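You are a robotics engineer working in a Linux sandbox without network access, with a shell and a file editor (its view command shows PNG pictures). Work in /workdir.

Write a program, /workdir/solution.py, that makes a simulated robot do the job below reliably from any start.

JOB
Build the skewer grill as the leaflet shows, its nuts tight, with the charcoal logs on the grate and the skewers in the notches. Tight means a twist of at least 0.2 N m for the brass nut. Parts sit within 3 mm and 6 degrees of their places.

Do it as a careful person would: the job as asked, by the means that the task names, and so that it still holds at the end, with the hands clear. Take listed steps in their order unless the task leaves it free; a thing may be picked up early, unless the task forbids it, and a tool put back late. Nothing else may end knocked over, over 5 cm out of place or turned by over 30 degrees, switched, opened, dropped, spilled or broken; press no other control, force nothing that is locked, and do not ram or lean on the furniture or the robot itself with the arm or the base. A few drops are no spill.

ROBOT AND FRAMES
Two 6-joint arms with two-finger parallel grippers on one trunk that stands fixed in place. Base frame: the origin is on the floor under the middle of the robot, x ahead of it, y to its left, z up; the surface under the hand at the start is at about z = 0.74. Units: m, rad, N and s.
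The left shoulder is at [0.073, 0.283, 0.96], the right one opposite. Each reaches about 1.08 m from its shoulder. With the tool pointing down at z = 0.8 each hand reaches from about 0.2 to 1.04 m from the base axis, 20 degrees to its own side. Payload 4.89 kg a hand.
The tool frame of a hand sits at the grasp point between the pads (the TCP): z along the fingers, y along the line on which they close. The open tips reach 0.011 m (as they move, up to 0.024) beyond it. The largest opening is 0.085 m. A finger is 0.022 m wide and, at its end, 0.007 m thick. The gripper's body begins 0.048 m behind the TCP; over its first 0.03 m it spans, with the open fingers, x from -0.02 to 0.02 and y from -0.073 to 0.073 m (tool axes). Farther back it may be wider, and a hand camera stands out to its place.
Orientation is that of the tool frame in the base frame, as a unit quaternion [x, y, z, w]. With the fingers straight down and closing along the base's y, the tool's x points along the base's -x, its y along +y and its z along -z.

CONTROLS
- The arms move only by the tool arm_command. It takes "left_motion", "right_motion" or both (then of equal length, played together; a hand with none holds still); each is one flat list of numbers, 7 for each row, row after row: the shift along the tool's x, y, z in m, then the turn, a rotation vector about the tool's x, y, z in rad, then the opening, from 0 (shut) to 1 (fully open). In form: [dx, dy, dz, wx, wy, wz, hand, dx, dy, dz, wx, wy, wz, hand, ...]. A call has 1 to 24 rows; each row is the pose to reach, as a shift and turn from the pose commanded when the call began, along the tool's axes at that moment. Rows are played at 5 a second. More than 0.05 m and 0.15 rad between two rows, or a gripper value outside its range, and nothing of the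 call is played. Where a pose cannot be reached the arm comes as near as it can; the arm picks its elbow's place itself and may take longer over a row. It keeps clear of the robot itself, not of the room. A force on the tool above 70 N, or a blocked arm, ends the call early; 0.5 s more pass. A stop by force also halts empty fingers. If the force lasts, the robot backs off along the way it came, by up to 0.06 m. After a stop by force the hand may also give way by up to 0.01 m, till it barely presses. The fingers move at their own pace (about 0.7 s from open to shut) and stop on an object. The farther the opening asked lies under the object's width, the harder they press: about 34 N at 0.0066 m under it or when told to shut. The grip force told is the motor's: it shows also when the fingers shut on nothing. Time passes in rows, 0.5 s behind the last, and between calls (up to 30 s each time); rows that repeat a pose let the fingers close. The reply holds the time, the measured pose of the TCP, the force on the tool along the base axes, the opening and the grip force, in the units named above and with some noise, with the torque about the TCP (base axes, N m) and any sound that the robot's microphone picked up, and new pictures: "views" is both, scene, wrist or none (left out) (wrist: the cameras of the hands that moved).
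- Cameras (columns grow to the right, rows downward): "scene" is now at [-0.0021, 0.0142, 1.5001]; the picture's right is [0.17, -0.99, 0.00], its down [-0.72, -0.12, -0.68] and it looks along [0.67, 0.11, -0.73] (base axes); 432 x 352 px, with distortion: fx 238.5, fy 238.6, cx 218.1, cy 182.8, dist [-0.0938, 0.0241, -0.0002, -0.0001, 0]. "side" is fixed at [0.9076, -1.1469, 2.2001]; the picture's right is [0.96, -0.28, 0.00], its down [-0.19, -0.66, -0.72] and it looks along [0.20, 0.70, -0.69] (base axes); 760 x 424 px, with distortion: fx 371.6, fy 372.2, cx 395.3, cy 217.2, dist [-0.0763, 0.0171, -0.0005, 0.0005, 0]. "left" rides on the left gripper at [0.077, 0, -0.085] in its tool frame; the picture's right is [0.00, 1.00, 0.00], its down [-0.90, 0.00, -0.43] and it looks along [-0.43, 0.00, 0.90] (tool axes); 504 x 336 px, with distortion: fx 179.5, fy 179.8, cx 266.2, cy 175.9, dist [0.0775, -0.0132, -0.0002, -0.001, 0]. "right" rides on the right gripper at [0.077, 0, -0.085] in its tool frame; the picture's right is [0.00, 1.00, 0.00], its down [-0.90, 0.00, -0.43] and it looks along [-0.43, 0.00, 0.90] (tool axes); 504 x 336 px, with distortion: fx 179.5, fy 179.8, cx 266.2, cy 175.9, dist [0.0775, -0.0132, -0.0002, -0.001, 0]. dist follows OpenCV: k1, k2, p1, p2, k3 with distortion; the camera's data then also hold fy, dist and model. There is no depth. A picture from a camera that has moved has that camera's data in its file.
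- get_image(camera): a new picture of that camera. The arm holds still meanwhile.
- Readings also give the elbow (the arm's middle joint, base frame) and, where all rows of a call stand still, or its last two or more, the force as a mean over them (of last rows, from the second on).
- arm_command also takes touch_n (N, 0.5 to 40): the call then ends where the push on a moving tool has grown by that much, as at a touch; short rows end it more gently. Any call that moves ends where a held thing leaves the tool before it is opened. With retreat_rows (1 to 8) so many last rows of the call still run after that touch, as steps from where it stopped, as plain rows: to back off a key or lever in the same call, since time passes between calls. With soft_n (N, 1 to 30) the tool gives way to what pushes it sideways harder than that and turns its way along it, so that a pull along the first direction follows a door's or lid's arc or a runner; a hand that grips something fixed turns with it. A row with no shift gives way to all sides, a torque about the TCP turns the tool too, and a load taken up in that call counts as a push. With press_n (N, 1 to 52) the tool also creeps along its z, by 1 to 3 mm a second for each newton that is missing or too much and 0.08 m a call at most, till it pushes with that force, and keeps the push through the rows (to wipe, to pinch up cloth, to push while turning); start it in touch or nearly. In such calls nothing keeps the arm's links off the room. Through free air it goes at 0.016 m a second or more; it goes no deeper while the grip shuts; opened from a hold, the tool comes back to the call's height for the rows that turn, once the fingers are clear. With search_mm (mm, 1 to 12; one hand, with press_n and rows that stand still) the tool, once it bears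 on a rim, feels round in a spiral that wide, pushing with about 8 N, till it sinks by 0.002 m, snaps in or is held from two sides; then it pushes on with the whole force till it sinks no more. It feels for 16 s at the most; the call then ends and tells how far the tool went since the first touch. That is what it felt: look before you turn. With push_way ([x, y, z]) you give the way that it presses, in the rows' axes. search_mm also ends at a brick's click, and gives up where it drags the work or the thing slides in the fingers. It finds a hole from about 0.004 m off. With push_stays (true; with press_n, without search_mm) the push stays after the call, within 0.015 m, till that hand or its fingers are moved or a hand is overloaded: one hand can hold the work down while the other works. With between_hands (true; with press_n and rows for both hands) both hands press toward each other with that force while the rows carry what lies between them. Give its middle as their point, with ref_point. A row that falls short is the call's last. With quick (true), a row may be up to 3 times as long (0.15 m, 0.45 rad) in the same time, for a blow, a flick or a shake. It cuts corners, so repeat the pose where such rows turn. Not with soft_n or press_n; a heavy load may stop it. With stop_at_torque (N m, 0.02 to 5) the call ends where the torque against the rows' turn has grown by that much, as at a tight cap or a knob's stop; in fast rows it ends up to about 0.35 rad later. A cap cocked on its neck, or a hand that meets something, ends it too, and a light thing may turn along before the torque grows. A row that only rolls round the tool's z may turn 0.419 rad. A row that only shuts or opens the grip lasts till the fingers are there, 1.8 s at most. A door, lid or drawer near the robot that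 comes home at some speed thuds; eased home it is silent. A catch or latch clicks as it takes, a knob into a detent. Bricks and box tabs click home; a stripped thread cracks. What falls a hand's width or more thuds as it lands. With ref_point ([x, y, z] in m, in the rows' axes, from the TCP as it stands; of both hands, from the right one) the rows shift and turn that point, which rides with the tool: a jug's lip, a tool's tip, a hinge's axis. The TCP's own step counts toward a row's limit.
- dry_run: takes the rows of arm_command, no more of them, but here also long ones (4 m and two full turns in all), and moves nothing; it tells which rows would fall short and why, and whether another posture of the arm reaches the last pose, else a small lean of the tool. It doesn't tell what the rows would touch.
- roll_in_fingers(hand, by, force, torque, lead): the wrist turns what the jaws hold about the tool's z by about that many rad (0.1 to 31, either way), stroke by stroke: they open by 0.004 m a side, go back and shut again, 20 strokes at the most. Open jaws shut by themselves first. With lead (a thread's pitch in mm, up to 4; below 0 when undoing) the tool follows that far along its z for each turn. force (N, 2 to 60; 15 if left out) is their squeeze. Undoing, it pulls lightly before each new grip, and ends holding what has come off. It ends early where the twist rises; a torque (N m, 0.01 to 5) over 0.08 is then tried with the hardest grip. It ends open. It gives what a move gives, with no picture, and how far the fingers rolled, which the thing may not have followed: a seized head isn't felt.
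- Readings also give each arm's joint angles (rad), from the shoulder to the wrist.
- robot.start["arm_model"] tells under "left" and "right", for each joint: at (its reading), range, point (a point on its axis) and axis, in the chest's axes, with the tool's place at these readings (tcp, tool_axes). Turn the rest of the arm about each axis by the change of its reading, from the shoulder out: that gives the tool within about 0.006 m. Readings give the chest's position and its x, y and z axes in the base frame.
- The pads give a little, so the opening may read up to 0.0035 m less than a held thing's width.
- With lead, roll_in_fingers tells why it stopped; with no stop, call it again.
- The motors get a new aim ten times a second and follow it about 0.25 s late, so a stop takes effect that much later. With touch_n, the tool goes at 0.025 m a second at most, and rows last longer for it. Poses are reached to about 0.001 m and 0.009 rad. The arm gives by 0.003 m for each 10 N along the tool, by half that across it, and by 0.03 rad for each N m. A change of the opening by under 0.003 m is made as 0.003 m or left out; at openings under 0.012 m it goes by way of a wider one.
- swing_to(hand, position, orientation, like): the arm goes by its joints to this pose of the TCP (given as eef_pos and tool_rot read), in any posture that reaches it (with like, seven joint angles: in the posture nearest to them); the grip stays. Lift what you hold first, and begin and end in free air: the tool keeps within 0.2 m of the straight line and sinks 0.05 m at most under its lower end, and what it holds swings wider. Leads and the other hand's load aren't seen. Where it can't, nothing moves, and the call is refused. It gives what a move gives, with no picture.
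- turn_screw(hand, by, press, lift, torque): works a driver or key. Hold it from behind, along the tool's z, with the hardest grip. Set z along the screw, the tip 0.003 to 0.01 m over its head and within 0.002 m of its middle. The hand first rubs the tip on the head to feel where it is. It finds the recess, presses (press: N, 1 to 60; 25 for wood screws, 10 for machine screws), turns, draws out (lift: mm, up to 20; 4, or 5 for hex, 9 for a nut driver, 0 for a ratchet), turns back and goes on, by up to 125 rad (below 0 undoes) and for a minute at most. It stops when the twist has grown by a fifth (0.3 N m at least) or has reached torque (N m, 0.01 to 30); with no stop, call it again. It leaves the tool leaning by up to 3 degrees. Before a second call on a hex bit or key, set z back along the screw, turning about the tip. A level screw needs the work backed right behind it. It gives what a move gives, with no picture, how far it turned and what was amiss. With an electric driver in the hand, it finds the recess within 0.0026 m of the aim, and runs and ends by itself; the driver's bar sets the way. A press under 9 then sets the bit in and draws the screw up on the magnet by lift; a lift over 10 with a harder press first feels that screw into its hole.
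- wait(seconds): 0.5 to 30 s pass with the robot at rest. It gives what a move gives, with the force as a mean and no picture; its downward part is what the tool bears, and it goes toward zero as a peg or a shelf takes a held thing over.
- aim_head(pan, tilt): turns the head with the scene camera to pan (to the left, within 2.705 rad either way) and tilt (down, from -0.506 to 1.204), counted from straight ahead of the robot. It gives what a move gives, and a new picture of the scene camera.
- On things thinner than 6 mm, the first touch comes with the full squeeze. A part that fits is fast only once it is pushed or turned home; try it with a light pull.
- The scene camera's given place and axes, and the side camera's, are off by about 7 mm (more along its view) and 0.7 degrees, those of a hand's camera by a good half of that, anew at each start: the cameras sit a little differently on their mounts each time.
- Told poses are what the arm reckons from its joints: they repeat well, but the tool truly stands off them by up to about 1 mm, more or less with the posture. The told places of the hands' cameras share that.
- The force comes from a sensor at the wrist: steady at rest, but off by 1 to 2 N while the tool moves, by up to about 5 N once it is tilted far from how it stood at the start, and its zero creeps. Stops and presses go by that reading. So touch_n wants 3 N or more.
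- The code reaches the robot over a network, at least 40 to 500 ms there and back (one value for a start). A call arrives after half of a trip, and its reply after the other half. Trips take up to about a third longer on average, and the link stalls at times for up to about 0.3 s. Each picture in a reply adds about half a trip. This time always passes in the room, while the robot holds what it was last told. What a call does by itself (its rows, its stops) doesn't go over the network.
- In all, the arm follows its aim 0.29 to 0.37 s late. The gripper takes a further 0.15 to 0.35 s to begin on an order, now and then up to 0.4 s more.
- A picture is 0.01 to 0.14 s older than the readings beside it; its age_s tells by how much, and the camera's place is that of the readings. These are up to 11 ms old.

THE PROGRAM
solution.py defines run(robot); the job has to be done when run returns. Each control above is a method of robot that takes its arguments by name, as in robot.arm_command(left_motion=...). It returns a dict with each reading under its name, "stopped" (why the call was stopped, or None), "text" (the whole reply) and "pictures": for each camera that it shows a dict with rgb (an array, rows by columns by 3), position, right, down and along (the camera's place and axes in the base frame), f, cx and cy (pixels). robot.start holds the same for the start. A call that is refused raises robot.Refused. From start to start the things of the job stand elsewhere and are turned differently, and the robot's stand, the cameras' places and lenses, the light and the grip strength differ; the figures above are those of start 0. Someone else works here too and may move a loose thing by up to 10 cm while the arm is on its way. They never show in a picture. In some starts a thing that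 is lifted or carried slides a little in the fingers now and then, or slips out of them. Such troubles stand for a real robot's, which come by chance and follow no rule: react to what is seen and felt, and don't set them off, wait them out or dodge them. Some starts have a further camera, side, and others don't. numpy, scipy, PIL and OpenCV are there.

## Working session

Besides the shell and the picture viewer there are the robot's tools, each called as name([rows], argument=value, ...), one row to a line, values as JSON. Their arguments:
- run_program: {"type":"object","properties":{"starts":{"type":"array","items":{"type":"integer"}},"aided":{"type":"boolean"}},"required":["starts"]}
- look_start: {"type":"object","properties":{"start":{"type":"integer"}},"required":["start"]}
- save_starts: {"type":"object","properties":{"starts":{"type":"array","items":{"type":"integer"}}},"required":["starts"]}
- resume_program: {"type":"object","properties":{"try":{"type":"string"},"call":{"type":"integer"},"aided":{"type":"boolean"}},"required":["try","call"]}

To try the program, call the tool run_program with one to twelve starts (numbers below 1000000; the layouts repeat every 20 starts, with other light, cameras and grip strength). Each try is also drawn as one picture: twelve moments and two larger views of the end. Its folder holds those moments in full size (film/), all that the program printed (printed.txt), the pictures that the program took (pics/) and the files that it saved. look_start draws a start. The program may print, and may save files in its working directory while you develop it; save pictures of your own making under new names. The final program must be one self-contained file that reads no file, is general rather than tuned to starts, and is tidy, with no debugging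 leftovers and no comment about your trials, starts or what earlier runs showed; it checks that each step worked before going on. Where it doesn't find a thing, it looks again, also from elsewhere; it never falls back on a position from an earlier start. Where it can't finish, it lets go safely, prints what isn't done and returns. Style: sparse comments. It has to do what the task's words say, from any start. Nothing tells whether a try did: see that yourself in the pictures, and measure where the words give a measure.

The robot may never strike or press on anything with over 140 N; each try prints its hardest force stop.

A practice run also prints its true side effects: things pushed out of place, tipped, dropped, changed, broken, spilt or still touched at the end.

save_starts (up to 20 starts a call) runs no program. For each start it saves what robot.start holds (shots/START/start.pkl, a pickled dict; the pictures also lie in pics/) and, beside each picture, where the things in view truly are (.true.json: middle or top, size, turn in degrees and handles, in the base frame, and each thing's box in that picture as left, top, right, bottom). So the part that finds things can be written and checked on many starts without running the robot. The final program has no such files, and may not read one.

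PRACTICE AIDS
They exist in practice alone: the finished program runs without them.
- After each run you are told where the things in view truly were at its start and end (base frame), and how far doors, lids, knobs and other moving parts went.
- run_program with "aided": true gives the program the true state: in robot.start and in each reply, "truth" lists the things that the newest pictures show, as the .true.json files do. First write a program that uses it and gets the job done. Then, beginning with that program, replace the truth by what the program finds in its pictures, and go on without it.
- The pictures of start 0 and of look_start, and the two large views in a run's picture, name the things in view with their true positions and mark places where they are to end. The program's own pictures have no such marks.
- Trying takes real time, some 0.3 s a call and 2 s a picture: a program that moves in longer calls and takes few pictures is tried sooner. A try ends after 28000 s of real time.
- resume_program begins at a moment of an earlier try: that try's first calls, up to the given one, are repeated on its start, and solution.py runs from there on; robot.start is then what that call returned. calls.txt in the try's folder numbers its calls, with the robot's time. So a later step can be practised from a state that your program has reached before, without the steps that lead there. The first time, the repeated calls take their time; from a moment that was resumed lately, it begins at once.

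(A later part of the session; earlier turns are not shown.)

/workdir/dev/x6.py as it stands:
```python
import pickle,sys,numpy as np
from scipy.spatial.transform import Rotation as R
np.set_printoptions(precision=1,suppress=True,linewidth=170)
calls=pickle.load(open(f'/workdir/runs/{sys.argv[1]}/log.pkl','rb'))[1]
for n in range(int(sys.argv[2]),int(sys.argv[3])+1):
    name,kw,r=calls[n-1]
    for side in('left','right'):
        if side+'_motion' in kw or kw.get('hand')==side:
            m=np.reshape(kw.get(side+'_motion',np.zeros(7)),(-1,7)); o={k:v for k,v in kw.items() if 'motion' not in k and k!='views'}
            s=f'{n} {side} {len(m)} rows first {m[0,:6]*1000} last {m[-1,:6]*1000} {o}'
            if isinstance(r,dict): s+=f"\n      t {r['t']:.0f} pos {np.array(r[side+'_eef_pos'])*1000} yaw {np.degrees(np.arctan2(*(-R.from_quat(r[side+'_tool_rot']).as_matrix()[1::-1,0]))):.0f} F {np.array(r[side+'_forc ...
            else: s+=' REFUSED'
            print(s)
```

```bash
cd /workdir && sed -n 1,95p runs/027_start254/notes.txt; cat dev/x5.py
```

```text
10     confirmed [('leaflet', 1067, 44, 876, 0.89)]
10     confirmed [('frame', 810, 89, 805, 0.84)]
10     confirmed [('board', 809, -291, 744, 0.65)]
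10     confirmed [('grate', 804, -123, 749, 0.89), ('grate', 880, -282, 757, 0.36)]
10     confirmed [('rail', 580, 55, 751, 0.93), ('rail', 630, 90, 751, 0.92), ('rail', 704, -243, 759, 0.47), ('rail', 908, -236, 759, 0.47)]
10     confirmed [('short brick', 733, 303, 770, 0.93), ('short brick', 649, 528, 770, 0.98), ('short brick', 724, 303, 770, 0.49), ('short brick', 643, 520, 770, 0.42)]
10     confirmed [('long brick', 621, 341, 770, 0.92), ('long brick', 773, 582, 770, 0.95), ('long brick', 819, 335, 770, 0.94), ('long brick', 962, 444, 770, 0.97)]
10     confirmed [('log', 731, 431, 754, 0.92), ('log', 849, 481, 754, 0.9), ('log', 787, 472, 754, 0.93), ('log', 1246, -407, 754, 0.48)]
10     confirmed [('skewer', 811, -303, 759, 0.74), ('skewer', 808, -201, 759, 0.74), ('skewer', 809, -252, 759, 0.73), ('skewer', 812, -354, 759, 0.76), ('skewer', 785, -274, 759, 0.38), ('skewer', 616, 733, 751, 0.38)]
10     point 0.416 0.624 9 6
10     point 0.374 0.627 8 8
10     point 0.542 0.631 8 10
10     point 0.359 0.624 7 10
10     confirmed [('nut', 593, -171, 747, 0.94), ('nut', 697, 69, 747, 0.98), ('nut', 695, 214, 747, 0.93), ('nut', 904, 281, 747, 0.9)]
15 camera left [-2.0 1.7 0.3 -6.3 1.8 3.0] frame [810.2 89.2]
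23 camera right [0.7 1.2 3.2 -6.7 2.2 8.3] frame [810.2 90.0]
26     point 0.4 0.698 12 9
26     point 0.348 0.668 11 10
26     point 0.44 0.694 11 13
26     point 0.361 0.685 10 12
26 choose grate [804.0 -123.4] (0, 0) 7 right lean 0 gcost 2.8 open 65 roll 0.05
27   part [-0.2 -0.1 -0.0 0.0 0.0 -1.7] 0.799
28   part [3.0 -2.0 0.0 0.0 -0.0 -15.9] 0.128
28 TROUBLE the grate is not where it was [768.5 -125.9 794.5]
32     stays board [-0.5 -0.1 0.0 -0.0 -0.0 -0.9] 0.669
32     hunt grate [749.9 -96.1 749.0] up [0.0 0.0 100.0] yaw 5.47 1.66 0.873 0.614
32     hunt grate [749.9 -96.1 749.0] up [0.0 0.0 100.0] yaw 5.47 1.66 0.873 0.614
32     hunt grate [749.9 -96.1 749.0] up [0.0 0.0 100.0] yaw 5.47 1.66 0.873 0.614
32     stays rail [-0.2 -0.1 -0.0 -0.0 0.0 -1.4] 0.773
32     stays skewer [-0.8 -0.5 -0.0 -0.0 0.0 3.5] 0.752
32     stays skewer [-0.1 0.1 -0.0 -0.0 0.0 10.2] 0.703
32     stays skewer [-0.4 -0.8 -0.0 0.0 -0.0 -7.1] 0.712
32     stays nut [-0.8 0.1 -0.0 -0.0 0.0 -0.0] 0.969
32     stays grate [-0.0 0.0 0.0 0.0 -0.0 -0.0] 0.873
32 choose grate [749.9 -96.1] (0, 0) 6.49 left lean 0 gcost 2.8 open 85.2 roll 0
35   part [-0.3 -0.3 0.0 0.0 0.0 1.0] 0.749
36   part [0.2 0.3 0.0 -0.0 0.0 1.2] 0.782
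38   part [0.0 -0.4 0.0 -0.0 0.0 0.6] 0.756
39   shut 58.1 [-1.2 1.4 2.5] [0.2 0.0 0.3 1.9 2.1 2.2]
39   gripped [0.1 -0.0 0.2 -0.0 0.1 1.9]
40   held [-0.7 0.2 -4.6 0.1 144.6 -0.0] 0.684 F [0.6 0.0 -4.7] open 58.1
40 TROUBLE the grate does not sit in the fingers as it should [715.6 -99.9 794.3]
43   laid [-0.5 0.7 7.8 4.0 6.7 3.6]
50     hunt grate [600.3 -347.1 749.0] up [-0.0 -0.0 100.0] yaw -90.2 1.68 0.865 0.643
50     hunt grate [600.3 -347.1 749.0] up [-0.0 -0.0 100.0] yaw -90.2 1.68 0.865 0.643
50     hunt grate [600.3 -347.1 749.0] up [0.0 0.0 100.0] yaw 89.8 1.68 0.865 0.643
50     stays nut [-3.6 3.0 0.0 0.0 -0.0 -0.0] 0.9
50     stays grate [-0.0 -0.0 0.0 -0.0 0.0 0.0] 0.865
53   frame [-0.1 0.3 0.0 0.0 -0.0 0.6] 0.204
53     confirmed [('frame', 768, 53, 806, 0.31)]
53     stays rail [0.3 0.5 -0.0 -0.0 -0.0 1.8] 0.936
53     stays skewer [0.1 -0.1 -0.0 0.0 -0.0 -3.5] 0.757
53     stays skewer [0.1 0.9 -0.0 0.0 -0.0 -11.5] 0.818
53     stays nut [0.6 0.7 -0.0 -0.0 -0.0 -0.0] 0.446
53     stays nut [-1.0 0.3 -0.0 0.0 -0.0 -0.0] 0.95
53 choose grate [600.3 -347.1] (0, 0) 3.55 right lean 0 gcost 2.8 open 85.2 roll 0
54   part [0.1 0.6 -0.0 -0.0 -0.0 0.6] 0.838
55   part [-0.5 -0.6 0.0 0.0 0.0 1.7] 0.858
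57   part [0.3 0.0 0.0 0.0 0.0 0.2] 0.832
58   shut 58.1 [1.0 -0.3 0.2] [0.1 0.1 -0.6 7.1 -4.2 1.5]
58   gripped [0.1 -0.2 0.1 -0.0 0.8 0.2]
59   held [0.1 -0.0 0.1 -0.0 0.6 -0.0] 0.741 F [0.7 0.3 -5.3] open 58.1
60   held [0.0 0.0 0.0 -0.0 0.1 1.0] 0.778 F [0.3 0.6 -4.6] open 58.1
60   frame [1.7 3.2 0.1 0.0 0.0 -9.7] 0.165
60 TROUBLE the frame is not where it was [810.6 55.5 886.4]
63   laid [0.1 -0.5 0.3 4.2 1.4 -7.4]
68     hunt grate [600.2 -339.9 749.0] up [-0.0 0.0 100.0] yaw -90.5 1.7 0.893 0.642
68     hunt grate [600.2 -339.9 749.0] up [0.0 -0.0 100.0] yaw 89.5 1.7 0.893 0.642
68     hunt grate [600.2 -339.9 749.0] up [-0.0 0.0 100.0] yaw -90.5 1.7 0.893 0.642
68     stays nut [0.7 -0.5 -0.0 0.0 -0.0 -0.0] 0.877
68     stays grate [-0.0 -0.0 0.0 0.0 0.0 -0.0] 0.893
71   frame [2.0 2.0 0.1 0.0 -0.0 14.1] 0.195
71     confirmed [('frame', 775, 85, 805, 0.87)]
71     stays rail [-0.3 -0.1 0.0 -0.0 0.0 -2.7] 0.825
71     stays nut [-0.1 0.4 -0.0 0.0 0.0 -0.0] 1
71     stays nut [0.6 1.0 -0.0 0.0 -0.0 -0.0] 0.823
71 choose grate [600.2 -339.9] (0, 0) 3.27 right lean 0 gcost 2.8 open 85.2 roll 0
72   part [-0.5 0.1 0.0 -0.0 0.0 -0.2] 0.74
73   part [0.3 -0.1 0.0 -0.0 -0.0 0.6] 0.814
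75   part [0.2 0.3 0.0 0.0 -0.0 2.5] 0.822
76   shut 58.1 [0.1 -0.8 -0.7] [0.3 -1.1 0.1 0.0 0.0 5.0]
76   gripped [-0.1 0.3 0.1 0.0 -0.2 -3.5]
77   held [-0.0 0.0 -0.1 0.0 -0.5 0.3] 0.634 F [0.4 -0.2 -6.2] open 58.1
78   held [0.0 -0.1 -0.1 -0.0 -0.1 -1.1] 0.75 F [0.2 -0.3 -5.0] open 58.1
78   frame [-0.3 0.3 0.2 0.0 -0.0 0.4] 0.896
79   held [0.0 -0.0 0.1 -0.0 -0.1 -0.1] 0.787 F [0.1 0.3 -5.1] open 58.1
79   frame [0.2 -0.8 0.0 -0.0 -0.0 -2.2] 0.794
83   off [0.0 0.1 11.8 -3.8 7.1 -3.6] (0, 0, 0)
84   in row 4 (right hand): TOUCH [-0.2 0.1 2.8 4.0 0.9 -2.1] [0.6 1.1 -2.3]
90   frame [-0.4 0.6 -0.1 -0.0 0.0 2.9] 0.841
90     stays rail [-0.9 0.3 0.0 -0.0 0.0 2.0] 0.837
90     stays nut [-1.1 0.0 0.0 0.0 0.0 -0.0] 0.983
90     stays nut [-0.8 -0.4 0.0 0.0 0.0 0.0] 0.833
90   sits grate (0, 0) [-0.3 0.1 0.7 0.1 -0.2 3.6] 0.858
90 choose log [731.8 433.3] (0, 0) 0.315 left lean 0 gcost 0 open 52 roll 0
from lib import *
run=sys.argv[1]; ims=[]
for n in map(int,sys.argv[2:]):
    s=Snap(run,n)
    for v in s.views:
        im=draw(v,s.things,1); cv2.putText(im,str(n),(5,20),0,0.7,(0,255,255),2); ims.append(im)
tile(ims,3)
```

```bash
cd /workdir && export OMP_NUM_THREADS=1 OPENBLAS_NUM_THREADS=1 && cd dev && python3 x5.py 027_start254 27 28 30 31 32 35 36 39 40 && python3 x6.py 027_start254 26 44
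```

```text
26 right 16 rows first [  0.4   0.3   0.   -0.1   0.1 -64. ] last [   12.2     9.1     0.2    -3.2    -0.4 -1793.5] {}
      t 131 pos [ 807.1 -267.9  969.7] yaw 104 F [ 0.6  0.1 -0.2] open 85.1 
27 right 17 rows first [-4.9  0.1  2.4  0.5 -1.6 59.2] last [-146.9    3.    73.5  -31.5  -48.8 1772.2] {}
      t 136 pos [ 769.8 -125.9  896.4] yaw 2 F [-0.3 -0.7 -0.7] open 65.1 
28 right 5 rows first [ 0.2 -0.9 17.   0.3  0.5 -0.1] last [  1.2  -5.3 101.9   1.9   2.9  -0.4] {}
      t 139 pos [ 768.5 -125.9  794.5] yaw 2 F [-0.8 -0.3 -0.6] open 65.1 
29 right 4 rows first [ -0.    0.7 -13.4   0.    0.   -0. ] last [ -0.2   4.2 -80.4   0.    0.   -0. ] {}
      t 141 pos [ 768.6 -125.7  875.2] yaw 2 F [ 0.  -0.1 -0.8] open 65.1 
30 right 16 rows first [ -0.1   1.  -19.5   0.    0.   -0. ] last [   0.3   -5.2  -95.2   42.5  -39.8 1617.7] {}
      t 145 pos [ 768.7 -135.7  969.7] yaw -91 F [-0.2 -0.4 -0.5] open 85.1 
31 right 16 rows first [  0.4   0.3  -0.   -0.1   0.2 -64.3] last [   12.1     9.4    -0.4    -4.8     1.8 -1800. ] {}
      t 149 pos [ 777.8 -123.4  970.2] yaw 13 F [-0.5 -0.3 -0.3] open 85.1 
32 right 16 rows first [  0.4   0.3   0.   -0.1  -0.  -64.3] last [   11.9     9.3     0.2    -1.2    -1.9 -1799.5] {}
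      t 154 pos [ 765.  -116.6  970.2] yaw 115 F [ 0.2 -0.3 -0.3] open 85.1 
33 right 19 rows first [ 8.4 13.7 -3.6  0.  -0.  43.6] last [ 301.   492.5 -128.6    0.    -2.4 2015.5] {}
      t 176 pos [ 451.6 -601.5 1097.5] yaw -0 F [-0.1 -1.  -0.3] open 85.1 
34 left 24 rows first [ -5.  -12.9   3.7   0.1   0.   64.8] last [-234.2 -608.   175.4    3.9   -6.6 2725.9] {}
      t 182 pos [681.5  -8.9 920.7] yaw -156 F [0.4 0.1 0.3] open 85.1 
35 left 5 rows first [-2.1 27.3  7.1 -2.2  4.  94.6] last [ -5.5  96.4  25.9  -2.2   3.9 317.4] {}
      t 184 pos [714.9 -99.4 895.3] yaw -175 F [0.  0.8 0.5] open 85.1 
36 left 5 rows first [-0.   0.1 17.1 -0.3 -0.  -0.4] last [ -0.2   0.6 102.7  -2.   -0.1  -2.4] {}
      t 186 pos [715.3 -99.2 793. ] yaw -174 F [1.  0.3 0.6] open 85.1 
37 left 1 rows first [-0.5  0.3  8.4 -1.9 -2.1 -1.6] last [-0.5  0.3  8.4 -1.9 -2.1 -1.6] {}
      t 188 pos [ 714.4 -100.1  784.4] yaw -174 F [ 0.8 -0.1  1.2] open 85.1 
38 left 6 rows first [ 0.1 -0.1  2.5  1.   0.3 -0.2] last [ 0.6 -0.6 19.8  7.9  2.4 -1.6] {'touch_n': 6}
      t 190 pos [ 715.1 -100.   764.3] yaw -174 F [0.2 0.5 0.7] open 85.1 
39 left 2 rows first [0. 0. 0. 0. 0. 0.] last [0. 0. 0. 0. 0. 0.] {}
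      t 193 pos [ 715.1 -100.   764.3] yaw -174 F [-1.2  1.4  2.5] open 58.1 
40 left 9 rows first [ 0.  -0.  -2.1 -0.  -0.  -0. ] last [  0.1  -0.1 -30.   -0.   -0.   -0. ] {'touch_n': 15}
      t 196 pos [715.6 -99.9 794.3] yaw -174 F [ 0.6  0.  -4.7] open 58.1 
41 left 24 rows first [  0.   -0.1 -15.8  -0.   -0.   -0. ] last [  -66.     91.4  -126.7   -31.6   -87.  -2241. ] {}
      t 203 pos [ 658.6 -197.3  920.9] yaw -46 F [ 0.4  0.6 -4.7] open 58.1 
42 left 22 rows first [  -2.8   -6.1    0.9    0.1   -2.1 -123.1] last [  -31.1  -112.     64.7    90.7    34.5 -2366.6] {}
      t 208 pos [ 599.9 -302.   864.7] yaw 90 F [ 1.2  1.6 -0.7] open 58.1 
43 left 24 rows first [-0.4  0.   2.4 -0.  -0.2 -0.1] last [-17.8   0.2 112.3  -1.1 -10.1  -3.8] {'touch_n': 5}
      t 214 pos [ 600.4 -301.7  771.6] yaw 90 F [1. 1. 0.] open 58.1 stopped in row 22 (left hand): the force on the tool changed
44 left 1 rows first [0. 0. 0. 0. 0. 0.] last [0. 0. 0. 0. 0. 0.] {}
      t 215 pos [ 600.3 -301.7  771.6] yaw 90 F [0.5 0.6 0.3] open 65.6 
```

View /workdir/view/a.png

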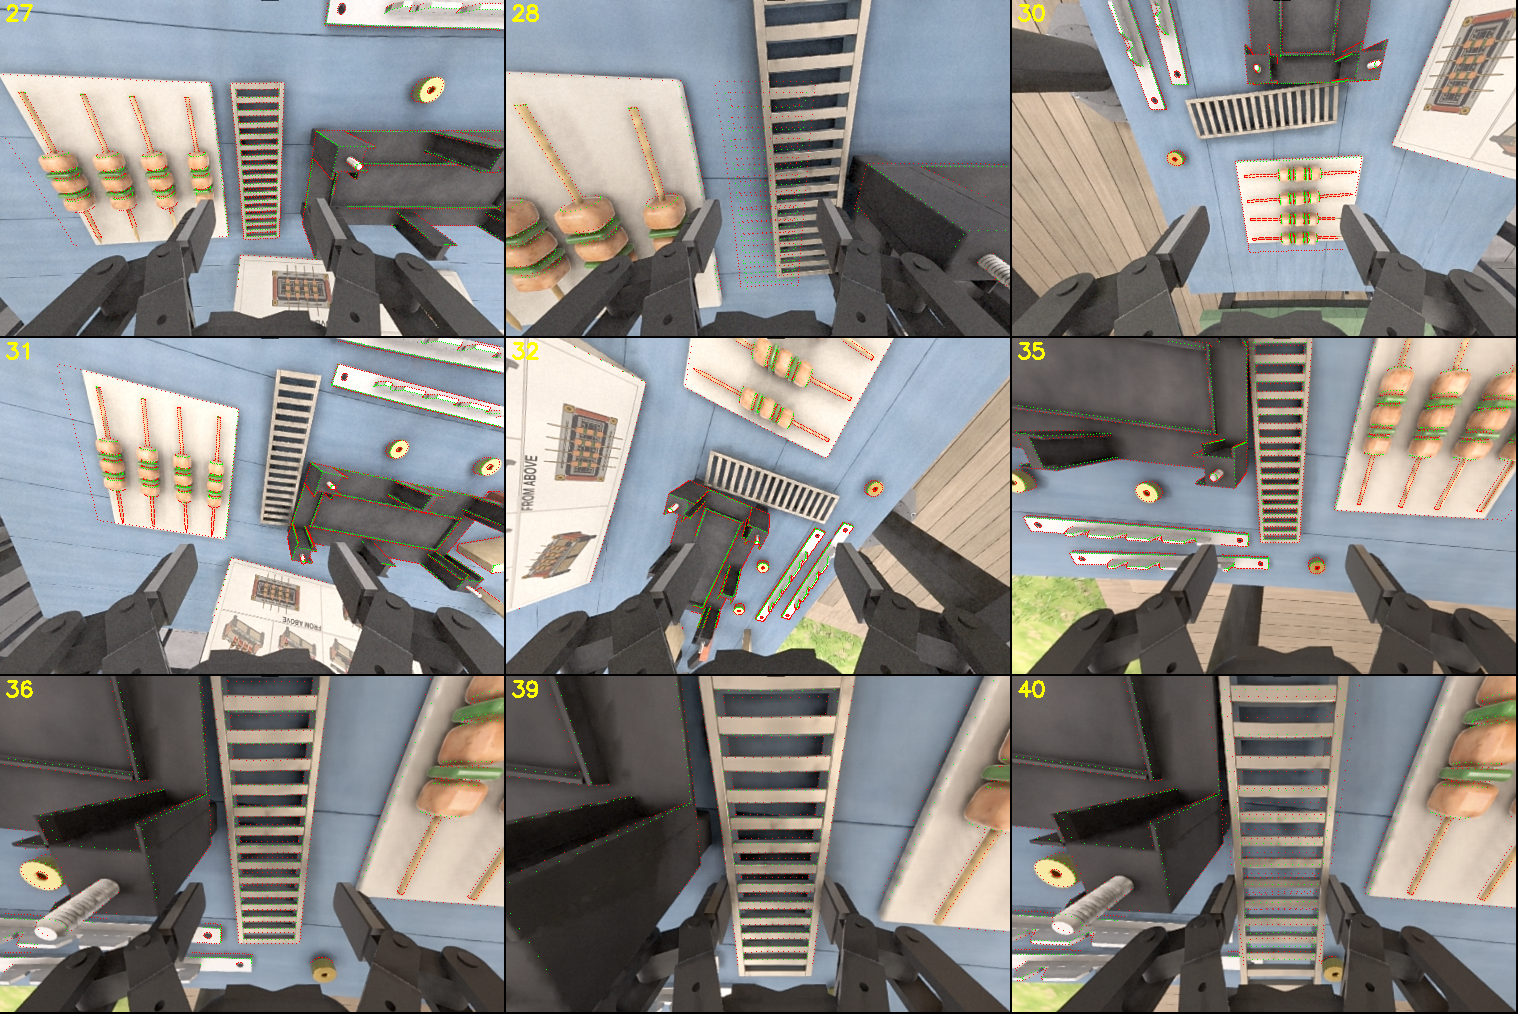

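```bash
cd /workdir && grep -h "TROUBLE" runs/02[3-7]_*/notes.txt | sed 's/\[.*//' | sed 's/^[0-9]* //' | sort | uniq -c | sort -rn; grep "not where it was" runs/0[12]*/notes.txt | cut -c1-120 | tail -40; grep -n "TROUBLE\|UNPLACED\|shift\|REFUSED\|slide" runs/027_*/notes.txt | cut -c1-170
```

```text
     11 TROUBLE the nut has slipped out of the fingers 
      4 TROUBLE the nut lies the other way up 
      4 TROUBLE the grate does not sit in the fingers as it should 
      3 TROUBLE the short brick has slipped out of the fingers 
      3 TROUBLE the rail is not where it was 
      3 TROUBLE the log is not where it was 
      3 TROUBLE the grate is not where it was 
      2 TROUBLE the nut does not sit in the fingers as it should 
      2 TROUBLE the long brick is not where it was 
      2 TROUBLE the long brick has slipped out of the fingers 
      1 TROUBLE the rail has slipped out of the fingers 
      1 TROUBLE the rail does not go into its place 
      1 TROUBLE the nut did not run down its stud 
      1 TROUBLE the long brick does not go into its place 
      1 TROUBLE the log has slipped out of the fingers 
      1 TROUBLE the frame is not where it was 
runs/010_start0/notes.txt:252 TROUBLE the nut is not where it was [660.1 -69.3 767.1]
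runs/010_start14/notes.txt:42 TROUBLE the frame is not where it was [809.6 55.7 815.0]
runs/011_start11/notes.txt:28 TROUBLE the grate is not where it was [823.6 -215.8 792.6]
runs/011_start14/notes.txt:251 TROUBLE the short brick is not where it was [732.1 304.4 899.5]
runs/011_start16/notes.txt:65 TROUBLE the log is not where it was [886.4 508.4 807.1]
runs/018_start109/notes.txt:156 TROUBLE the long brick is not where it was [574.7 362.9 897.9]
runs/018_start109/notes.txt:211 TROUBLE the rail is not where it was [531.9 114.0 800.8]
runs/025_start202/notes.txt:105 TROUBLE the long brick is not where it was [474.4 392.4 899.0]
runs/025_start205/notes.txt:28 TROUBLE the grate is not where it was [587.0 -122.0 792.5]
runs/025_start208/notes.txt:57 TROUBLE the log is not where it was [705.0 423.0 806.9]
runs/025_start215/notes.txt:119 TROUBLE the long brick is not where it was [403.0 412.4 899.5]
runs/026_start220/notes.txt:179 TROUBLE the rail is not where it was [516.6 91.1 801.1]
runs/026_start230/notes.txt:47 TROUBLE the log is not where it was [689.0 328.1 806.8]
runs/026_start235/notes.txt:194 TROUBLE the rail is not where it was [429.5 151.4 801.4]
runs/027_start240/notes.txt:29 TROUBLE the grate is not where it was [653.9 -153.5 792.6]
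runs/027_start244/notes.txt:193 TROUBLE the rail is not where it was [496.7 -59.2 801.5]
runs/027_start254/notes.txt:28 TROUBLE the grate is not where it was [768.5 -125.9 794.5]
runs/027_start254/notes.txt:60 TROUBLE the frame is not where it was [810.6 55.5 886.4]
runs/027_start258/notes.txt:44 TROUBLE the log is not where it was [847.9 444.4 806.8]
runs/027_start240/notes.txt:24:29 TROUBLE the grate is not where it was [653.9 -153.5 792.6]
runs/027_start242/notes.txt:283:273 TROUBLE the nut does not sit in the fingers as it should [599.3 -74.9 797.0]
runs/027_start243/notes.txt:241:237 TROUBLE the nut has slipped out of the fingers [504.2 -95.8 902.0]
runs/027_start243/notes.txt:251:242 TROUBLE the nut lies the other way up [441.6 -121.2 793.7]
runs/027_start243/notes.txt:254:246 shift nut [442.1 -120.8 747.1] up [-0.0 -0.0 -100.0] to [479.9 27.0 755.1] [48.0 85.5 -19.8] 13.6 0.242 left w 25 55 tool [-25.1 -34.0
runs/027_start243/notes.txt:262:255 TROUBLE the nut has slipped out of the fingers [478.1 38.1 851.3]
runs/027_start244/notes.txt:200:193 TROUBLE the rail is not where it was [496.7 -59.2 801.5]
runs/027_start244/notes.txt:252:236 TROUBLE the nut has slipped out of the fingers [603.2 70.5 897.9]
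runs/027_start244/notes.txt:287:264 TROUBLE the nut lies the other way up [492.0 129.3 793.1]
runs/027_start244/notes.txt:289:268 shift nut [493.6 129.4 747.1] up [0.0 0.0 -100.0] to [503.3 -11.9 755.1] [94.4 26.5 -19.8] 13.6 0.132 left w 25 55 tool [6.2 41.8 -90.
runs/027_start244/notes.txt:303:283 shift nut [508.1 -12.3 752.5] up [-86.6 -50.0 0.0] to [517.1 -10.0 752.5] [-86.6 -50.0 0.0] 8 0.132 left w 14.2 44.2 tool [0.0 0.0 -10
runs/027_start244/notes.txt:317:297 shift nut [509.7 -8.5 752.5] up [100.0 -0.0 -0.0] to [510.0 -11.6 741.5] [22.3 -0.0 97.5] 3.08 0.168 left w 25 55 tool [60.2 -0.3 -79.
runs/027_start244/notes.txt:324:304 TROUBLE the nut has slipped out of the fingers [496.0 -8.1 798.0]
runs/027_start245/notes.txt:29:33 TROUBLE the grate does not sit in the fingers as it should [711.2 55.2 885.6]
runs/027_start252/notes.txt:144:145 UNPLACED log (70.5, 0, 47.0, 0)
runs/027_start253/notes.txt:21:26 shift nut [728.6 75.2 747.1] up [-0.0 -0.0 100.0] to [630.0 290.0 740.0] [0.0 0.0 100.0] 0.3 1.03 left w 25 55 tool [0.0 -0.0 -100.0]
runs/027_start253/notes.txt:39:40 shift nut [722.6 189.0 747.1] up [-0.0 -0.0 100.0] to [900.0 -340.0 740.0] [0.0 0.0 100.0] 1.71 1.86 right w 25 55 tool [0.0 -0.0 -100.0
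runs/027_start254/notes.txt:24:28 TROUBLE the grate is not where it was [768.5 -125.9 794.5]
runs/027_start254/notes.txt:42:40 TROUBLE the grate does not sit in the fingers as it should [715.6 -99.9 794.3]
runs/027_start254/notes.txt:65:60 TROUBLE the frame is not where it was [810.6 55.5 886.4]
runs/027_start254/notes.txt:309:296 slide nut [695.8 69.0 747.1] up [-0.0 -0.0 100.0] by [-24.9 65.4 0.0 0.0 0.0 0.0] left at [7.7 20.8 39.5] tool [64.4 -0.0 -76.5] [-71.
runs/027_start258/notes.txt:41:44 TROUBLE the log is not where it was [847.9 444.4 806.8]
```

```bash
cd /workdir && cat src/40_arm.py src/45_grips.py
```

```text
# ---------------------------------------------------------------- arms

DOWN = np.diag([-1.0, 1.0, -1.0, 1.0])
GRIPPERS = {}
NO_WAY = 100
SPAN = 0.811
WEDGE = Shape([np.vstack([box((-213, 213), (-4, 165), (0,)), box((-213, 213), (148, 165), (272,))])], step=12)


class Trouble(Exception):
    """Something went otherwise than planned; a new look may mend it."""


class Stuck(Exception):
    """The job cannot go on."""


def gripper(opening):
    key = round(opening / 0.002)
    if key not in GRIPPERS:
        GRIPPERS[key] = Shape(finger_solids(key * 0.002) + PALM + HOUSINGS, step=7)
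    return GRIPPERS[key]


def clearance(shape, T, things, enough=0.03):
    """The least gap between a shape at T and the things; below zero where they overlap."""
    least, middle = enough, apply(T, shape.middle)
    for thing in things:
        other = WEDGE if thing.kind == 'leaflet' else thing.shape
        if np.linalg.norm(thing.middle - middle) > shape.radius + other.radius + enough:
            continue
        between = inv(thing.T) @ T
        for solid, points in ((other, apply(between, shape.points)), (shape, apply(inv(between), other.points))):
            points = points[((points > solid.low - enough) & (points < solid.high + enough)).all(1)]
            if len(points):
                least = min(least, -solid.depth(points).max())
    return least


def lean_and_yaw(T):
    up = -T[:3, 2]
    lean = unit(np.cross((0, 0, 1), up)) * np.arccos(np.clip(up[2], -1, 1))
    return lean, yaw_of(twist(np.r_[0, 0, 0, -lean]) @ T @ DOWN)


def tool_pose(xyz, yaw, lean=(0, 0, 0)):
    return twist(np.r_[xyz, lean]) @ pose(yaw=yaw) @ DOWN


def told_tool(reply, side):
    T = pose(reply[side + '_eef_pos'])
    T[:3, :3] = Rotation.from_quat(reply[side + '_tool_rot']).as_matrix()
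    return T


class Arm:
    def __init__(self, robot, side):
        self.robot, self.side, self.sign = robot, side, 1 if side == 'left' else -1
        model = robot.start['arm_model'][side]
        self.base = np.add(robot.start['chest position'], model['point'][0])
        self.camera = Camera(inv(told_tool(robot.start, side)) @ camera_pose(robot.start['pictures'][side]))
        self.grip, self.shut, self.held, self.hold = STROKE, 0, None, None
        self.read(robot.start)

    def read(self, reply):
        side = self.side
        self.T = told_tool(reply, side)
        self.opening, self.force = reply[side + '_opening'], np.array(reply[side + '_force'])
        self.stopped, self.view = reply['stopped'], None
        picture = (reply.get('pictures') or {}).get(side)
        if picture:
            self.view = View(self.camera, picture, self.T, self.opening)
        if self.held:
            self.held.T = self.T @ self.hold
            if 'left the tool' in (self.stopped or '') or self.opening < self.shut + 0.0015:
                kind, self.held = self.held.kind, None
                raise Trouble(f'the {kind} has slipped out of the fingers')

    def posture(self, T):
        """The arm's heading, how far it is stretched, and the turn of its last joint, for a tool pose."""
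        wrist = T[:3, 3] - 0.242 * T[:3, 2] - self.base
        heading = np.arctan2(wrist[1], wrist[0]) + self.sign * np.arcsin(min(1, 0.134 / np.hypot(*wrist[:2])))
        c, s = np.cos(heading), np.sin(heading)
        joint = wrist - 0.1 * unit(np.cross(T[:3, 2], (-s, c, 0)))
        return heading, np.hypot(joint @ (c, s, 0), joint[2]), wrap(lean_and_yaw(T)[1] - heading)

    def strain(self, *poses):
        """Zero for easy poses, 1 at the limits of reach, more beyond them."""
        postures = [self.posture(T) for T in poses]
        return max(max(0, (span - 0.7) / (SPAN - 0.702), (0.3 - span) / 0.1, (abs(roll) - 2.6) / 0.33) for _, span, roll in postures)

    def effort(self, T, lift):
        strain = self.strain(T, raised(T, lift))
        return strain ** 2 + NO_WAY * (strain > 1)

    def line(self, A, B, step=0.04):
        (lean_a, _), (lean_b, _) = lean_and_yaw(A), lean_and_yaw(B)
        (head_a, _, roll_a), (head_b, _, roll_b) = self.posture(A), self.posture(B)
        if abs(roll_b) > 3:
            roll_b = roll_a + wrap(roll_b - roll_a)
        turn = abs(head_b + roll_b - head_a - roll_a) + 0.3 * abs(head_b - head_a) + np.linalg.norm(lean_b - lean_a)
        count = max(np.linalg.norm(B[:3, 3] - A[:3, 3]) / step, turn / 0.13, 1)
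        if count <= 1.5:
            shares = np.arange(1, np.ceil(count) + 1) / np.ceil(count)
        else:
            shares = np.cumsum([0.5] + [1] * int(np.ceil(count - 1)) + [0.5])
        out = []
        for t in shares / shares[-1]:
            xyz, lean = A[:3, 3] + t * (B[:3, 3] - A[:3, 3]), lean_a + t * (lean_b - lean_a)
            heading = self.posture(tool_pose(xyz, 0, lean))[0]
            out.append(self.within_reach(tool_pose(xyz, heading + roll_a + t * (roll_b - roll_a), lean)))
        return out

    def within_reach(self, T):
        for _ in range(3):
            T = pose(max(0, self.posture(T)[1] - SPAN) * unit((self.base - T[:3, 3]) * (1, 1, 0))) @ T
        return T

    def path(self, goals, step=0.04):
        return [T for A, B in zip([self.T] + goals, goals) for T in self.line(A, B, step)]

    def rows(self, poses):
        return [float(x) for T in poses for x in (*untwist(inv(self.T) @ T), self.grip / STROKE)]

    def move(self, *goals, step=0.04, look=False, grip=None):
        if grip is not None:
            self.grip = float(np.clip(grip, 0, STROKE))
        play({self: self.path(list(goals), step) if goals else [self.T]}, look)

    def feel(self, goal, force, look=False):
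        """Moves slowly to the goal. Tells whether a touch ended the move."""
        play({self: self.path([goal], 0.005)}, look, touch_n=force)
        return self.stopped is not None

    def home_in(self, goal):
        """Moves till the ends of the held part lie as the goal has them."""
        ends = apply(self.hold, box(*zip(self.held.shape.low, self.held.shape.high)))
        for _ in range(4):
            self.move(goal)
            if abs(apply(self.T, ends) - apply(goal, ends))[:, :2].max() < 0.5 * MM:
                break

    def roll(self, **options):
        reply = self.robot.roll_in_fingers(hand=self.side, **options)
        self.read(reply)
        self.grip = self.opening
        return reply.get('fingers rolled', 0)


def play(paths, look=False, **options):
    """Plays the arms' paths together. A stop that was asked for ends them early; any other is a trouble."""
    count = max(map(len, paths.values())) + look
    for first in range(0, count, 24):
        rows = range(first, min(first + 24, count))
        motions = {arm.side + '_motion': arm.rows([poses[min(i, len(poses) - 1)] for i in rows]) for arm, poses in paths.items()}
        if look and (options or rows[-1] == count - 1):
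            options['views'] = 'wrist'
        reply = next(iter(paths)).robot.arm_command(**motions, **options)
        for arm in paths:
            arm.read(reply)
        if reply['stopped'] and not options.keys() & {'touch_n', 'stop_at_torque'}:
            raise Trouble(f'an arm was stopped: {reply["stopped"]}')
        if reply['stopped']:
            break


# ---------------------------------------------------------------- grips

# For upright parts: the width between the pads, then heights of the finger tips and shifts along the part, the best first: mm.
GRIPS = {'grate': (58, (5,), (-35, 35, 0)), 'log': (32, (5, 9), (0, -12, 12)), 'long brick': (18, (35, 47), (0, -15, 15, -30, 30)),
         'short brick': (18, (35, 47), (0, -15, 15)), 'rail': (4, (7,), (0, -46, 46)), 'nut': (25, (3,), (0,)),
         'skewer': (22, (3,), (0, -28.5, 28.5))}
# For parts that lie any way: the lines on which the fingers can close, and the width there in mm.
JAWS = {'grate': [((Y,), 58), ((Z,), 18)], 'log': [(fan(Z, Y, 3, np.pi), 28), (fan(Y, Z, 3, np.pi), 32), ((X,), 60)],
        'long brick': [((Y,), 18), ((Z,), 60)], 'short brick': [((Y,), 18), ((Z,), 60)], 'rail': [((Y,), 4), ((Y, Z), 22)],
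        'nut': [(fan(X, Y, 8, np.pi), 25), ((Z,), 14.2)], 'skewer': [(fan(Y, Z, 12, np.pi), 22)]}
WEIGHTS = {'grate': 4, 'rail': 2.8, 'long brick': 1.5, 'short brick': 1.2, 'log': 0.4, 'nut': 0.4, 'skewer': 0.3}
MOST_LEAN = 0.96

# A grasp is the tool's pose in the part's axes; a take adds the arm, the opening, and a slight lean that the grip undoes.
Grasp = collections.namedtuple('Grasp', 'cost T width')
Take = collections.namedtuple('Take', 'cost arm grasp opening approach')


def turns_of(kind):
    count = 12 if kind == 'nut' else 2
    return [pose(yaw=a) for a in np.arange(count) * 2 * np.pi / count]


def squeeze(kind, width):
    """The opening to ask for. The full force could break a skewer, and a nut needs less."""
    return width - 0.005 if kind in ('nut', 'skewer') else 0


def pad_axes(tool):
    """Axes between the pads: y along the line on which they close, z as near to straight up as their plane allows."""
    close = tool[:3, 1]
    return axes(tool[:3, 3], close, unit(Z - close * close[2]))


def pinch(shift, width, tips, lean):
    """The tool's pose in an upright part's axes, leaning about the line on which the fingers close."""
    tip = np.array([shift - 11 * np.cos(lean) * np.sin(2 * lean), 0, tips + 11 * abs(np.sin(lean))]) * MM
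    return pose(tip, pitch=lean) @ pose((0, 0, tip_reach(width * MM))) @ DOWN


@functools.cache
def upright_grasps(kind):
    """The grasps in which a part can be put in its place.

    A leaning hand holds a heavy part by its middle only. A skewer is best held with its blunt end under the camera.
    """
    width, heights, shifts = GRIPS[kind]
    leans = (0,) if kind == 'nut' else (0, -45, 45) if kind == 'grate' else (0, -15, 15, -30, 30)
    grasps = [Grasp((lean / 15) ** 2 + WEIGHTS[kind] * abs(shift) / 50 + 2 * (tips != heights[0]) + 3 * (kind == 'skewer' and turn[0, 0] < 0),
                    turn @ pinch(shift, width, tips, np.radians(lean)), width * MM)
              for turn, tips, shift, lean in itertools.product(turns_of(kind), heights, shifts, leans)
              if not (lean and shift and WEIGHTS[kind] > 2)]
    return sorted(grasps, key=lambda grasp: grasp.cost)


def landing(kind, grasp, width):
    """The cheapest (cost, pose over the origin) in which to set a held part down: upright, or as near to it as can be."""
    shape, back, best = SHAPES[kind], -grasp[:3, 2], (NO_WAY, None)
    for (ups, regrips, slack), easy in itertools.product(RESTS[kind], (0.7, 0)):
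        up = max(ups, key=lambda up: up @ back)
        lean = angle_between(up, back)
        tilt = np.clip(lean - easy, 0, slack)
        cost = 8 * regrips + 2 * (lean - tilt) ** 2 + 3 * tilt
        if lean - tilt < MOST_LEAN and cost < best[0]:
            up = Rotation.from_rotvec(unit(turning(up, back)) * tilt).apply(up)
            T = twist(np.r_[0, 0, 0, turning(up, Z)]) @ pose(-shape.middle)
            T = raised(T, -shape.lowest(T))
            if min(gripper(min(STROKE, width + spare)).lowest(T @ grasp) for spare in (0, 0.01)) > 0.0015:
                best = cost, T
    return best


def faces(shape, close, width):
    """Points of a part's middle plane where both pads would bear on it, and those where it is too thick for them."""
    plane = axes(shape.middle, close, unit(np.cross(close, X + 1e-6 * Y)))
    low, high = (f(apply(inv(plane), shape.corners), axis=0) for f in (np.min, np.max))
    points = apply(plane, box(np.arange(low[0] + 0.0005, high[0], 0.001), (0,), np.arange(low[2] + 0.0005, high[2], 0.001)))
    bears, thick = ([shape.depth(points + side * (width / 2 + extra) * close) > 0 for side in (1, -1)] for extra in (-0.0005, 0.001))
    return points[np.all(bears, axis=0)], points[np.any(thick, axis=0)]


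def pad_places(part, A, width, bearing, thick):
    """Grasps with the tool's axes along those of A, rated by how deep, how wide and how near its middle they hold the part."""
    (x, _, z), (thick_x, _, thick_z) = (apply(inv(A), points).T for points in (bearing, thick))
    centre = apply(inv(A), part.shape.inner.mean(0))[::2]
    found, step = [], min(0.006, part.shape.radius / 8)
    for aside in np.arange(np.ceil(x.min() / step), x.max() / step) * step:
        strip = np.stack([x, z], -1)[abs(x - aside) < 0.011]
        first = strip[:, 1].min(initial=1)
        last = min(strip[:, 1].max(initial=-1) + 0.008, thick_z[abs(thick_x - aside) < 0.013].min(initial=1) - 0.002)
        for tip in np.arange(first + 0.004, min(last, first + 0.045), 0.0025):
            patch = strip[(strip[:, 1] < tip) & (strip[:, 1] > tip - 0.038)]
            if len(patch) > 15:
                load = WEIGHTS[part.kind] * np.linalg.norm(patch.mean(0) - centre) / np.linalg.norm(patch.std(0))
                cost = (load / 8) ** 2 + 4 * max(0, 1 - (tip - first) / 0.014) ** 2 + 40 * abs(patch[:, 0].mean() - aside)
                found += [(cost, len(patch), A @ pose((aside, 0, tip - tip_reach(width))))] * int(load < 16)
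    most = max((area for _, area, _ in found), default=1)
    return [(cost + 2 * (1 - area / most) ** 2, T) for cost, area, T in found]


def any_grasps(part):
    """The grasps in which a part can be lifted as it lies and set down again, the cheapest first."""
    down, grasps = -part.T[2, :3], []
    for close, width in [(close, width * MM) for ways, width in JAWS[part.kind] for close in ways if abs(close @ down) < 0.75]:
        bearing, thick = faces(part.shape, close, width)
        plumb = axes(part.shape.middle, close, unit(down - close * (close @ down)))
        for lean in np.radians((0, -12, 12, -25, 25, -37, 37, -45, 45, -52, 52)):
            A = plumb @ pose(pitch=lean)
            tilt = angle_between(A[:3, 2], down)
            places = pad_places(part, A, width, bearing, thick) if tilt < MOST_LEAN else []
            for (cost, T), flip in itertools.product(places, (np.eye(4), pose(yaw=np.pi))):
                if gripper(width).lowest(part.T @ T @ flip) > TABLE + 0.0015:
                    grasps.append(Grasp(cost + 2 * tilt ** 2 + landing(part.kind, T @ flip, width)[0], T @ flip, width))
    return sorted((grasp for grasp in grasps if grasp.cost < NO_WAY), key=lambda grasp: grasp.cost)


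def fingertip_places(part, goal, failures):
    """Tool poses, in a part's axes, with the shut fingertips on its top and the hand leaning toward the goal: the best first."""
    points, normals, _ = part.shape.skin
    tops = apply(part.T, points[normals @ part.T[2, :3] > 0.85])
    tops = tops[np.unique((tops / 0.006).round(), axis=0, return_index=True)[1]]
    tops = tops[np.argsort(np.linalg.norm(tops - part.middle, axis=1))[:40]]
    pads = apply(pose((0, 0, tip_reach(0))), box((-11, 11), (-7, 7), (0,)) * MM)
    axis, rated = unit(np.cross(Z, apply(goal, part.shape.middle) - part.middle)), []
    for yaw, lean in itertools.product(np.arange(8) * np.pi / 4, (0, 0.35, 0.7)):
        T = tool_pose((0, 0, 0), yaw_of(part.T) + yaw, lean * axis)
        corners = apply(T, pads)
        tip = corners[corners[:, 2] < corners[:, 2].min() + 0.002].mean(0)
        for top in tops:
            tool = pose(top - tip) @ T
            cost = 100 * np.linalg.norm((top - part.middle)[:2]) + 3 * lean ** 2 + sum(np.allclose(F, tool, atol=0.01) for F in failures[-8:])
            rated.append((cost, inv(part.T) @ tool))
    return [touch for _, touch in sorted(rated, key=lambda pair: pair[0])]


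def hand_gap(T, opening, things):
    """The room round the hand at a pose; the table counts only where the hand all but touches it."""
    hand = gripper(opening)
    return clearance(hand, T, things) if hand.lowest(T) > TABLE + 0.0015 else -1
```

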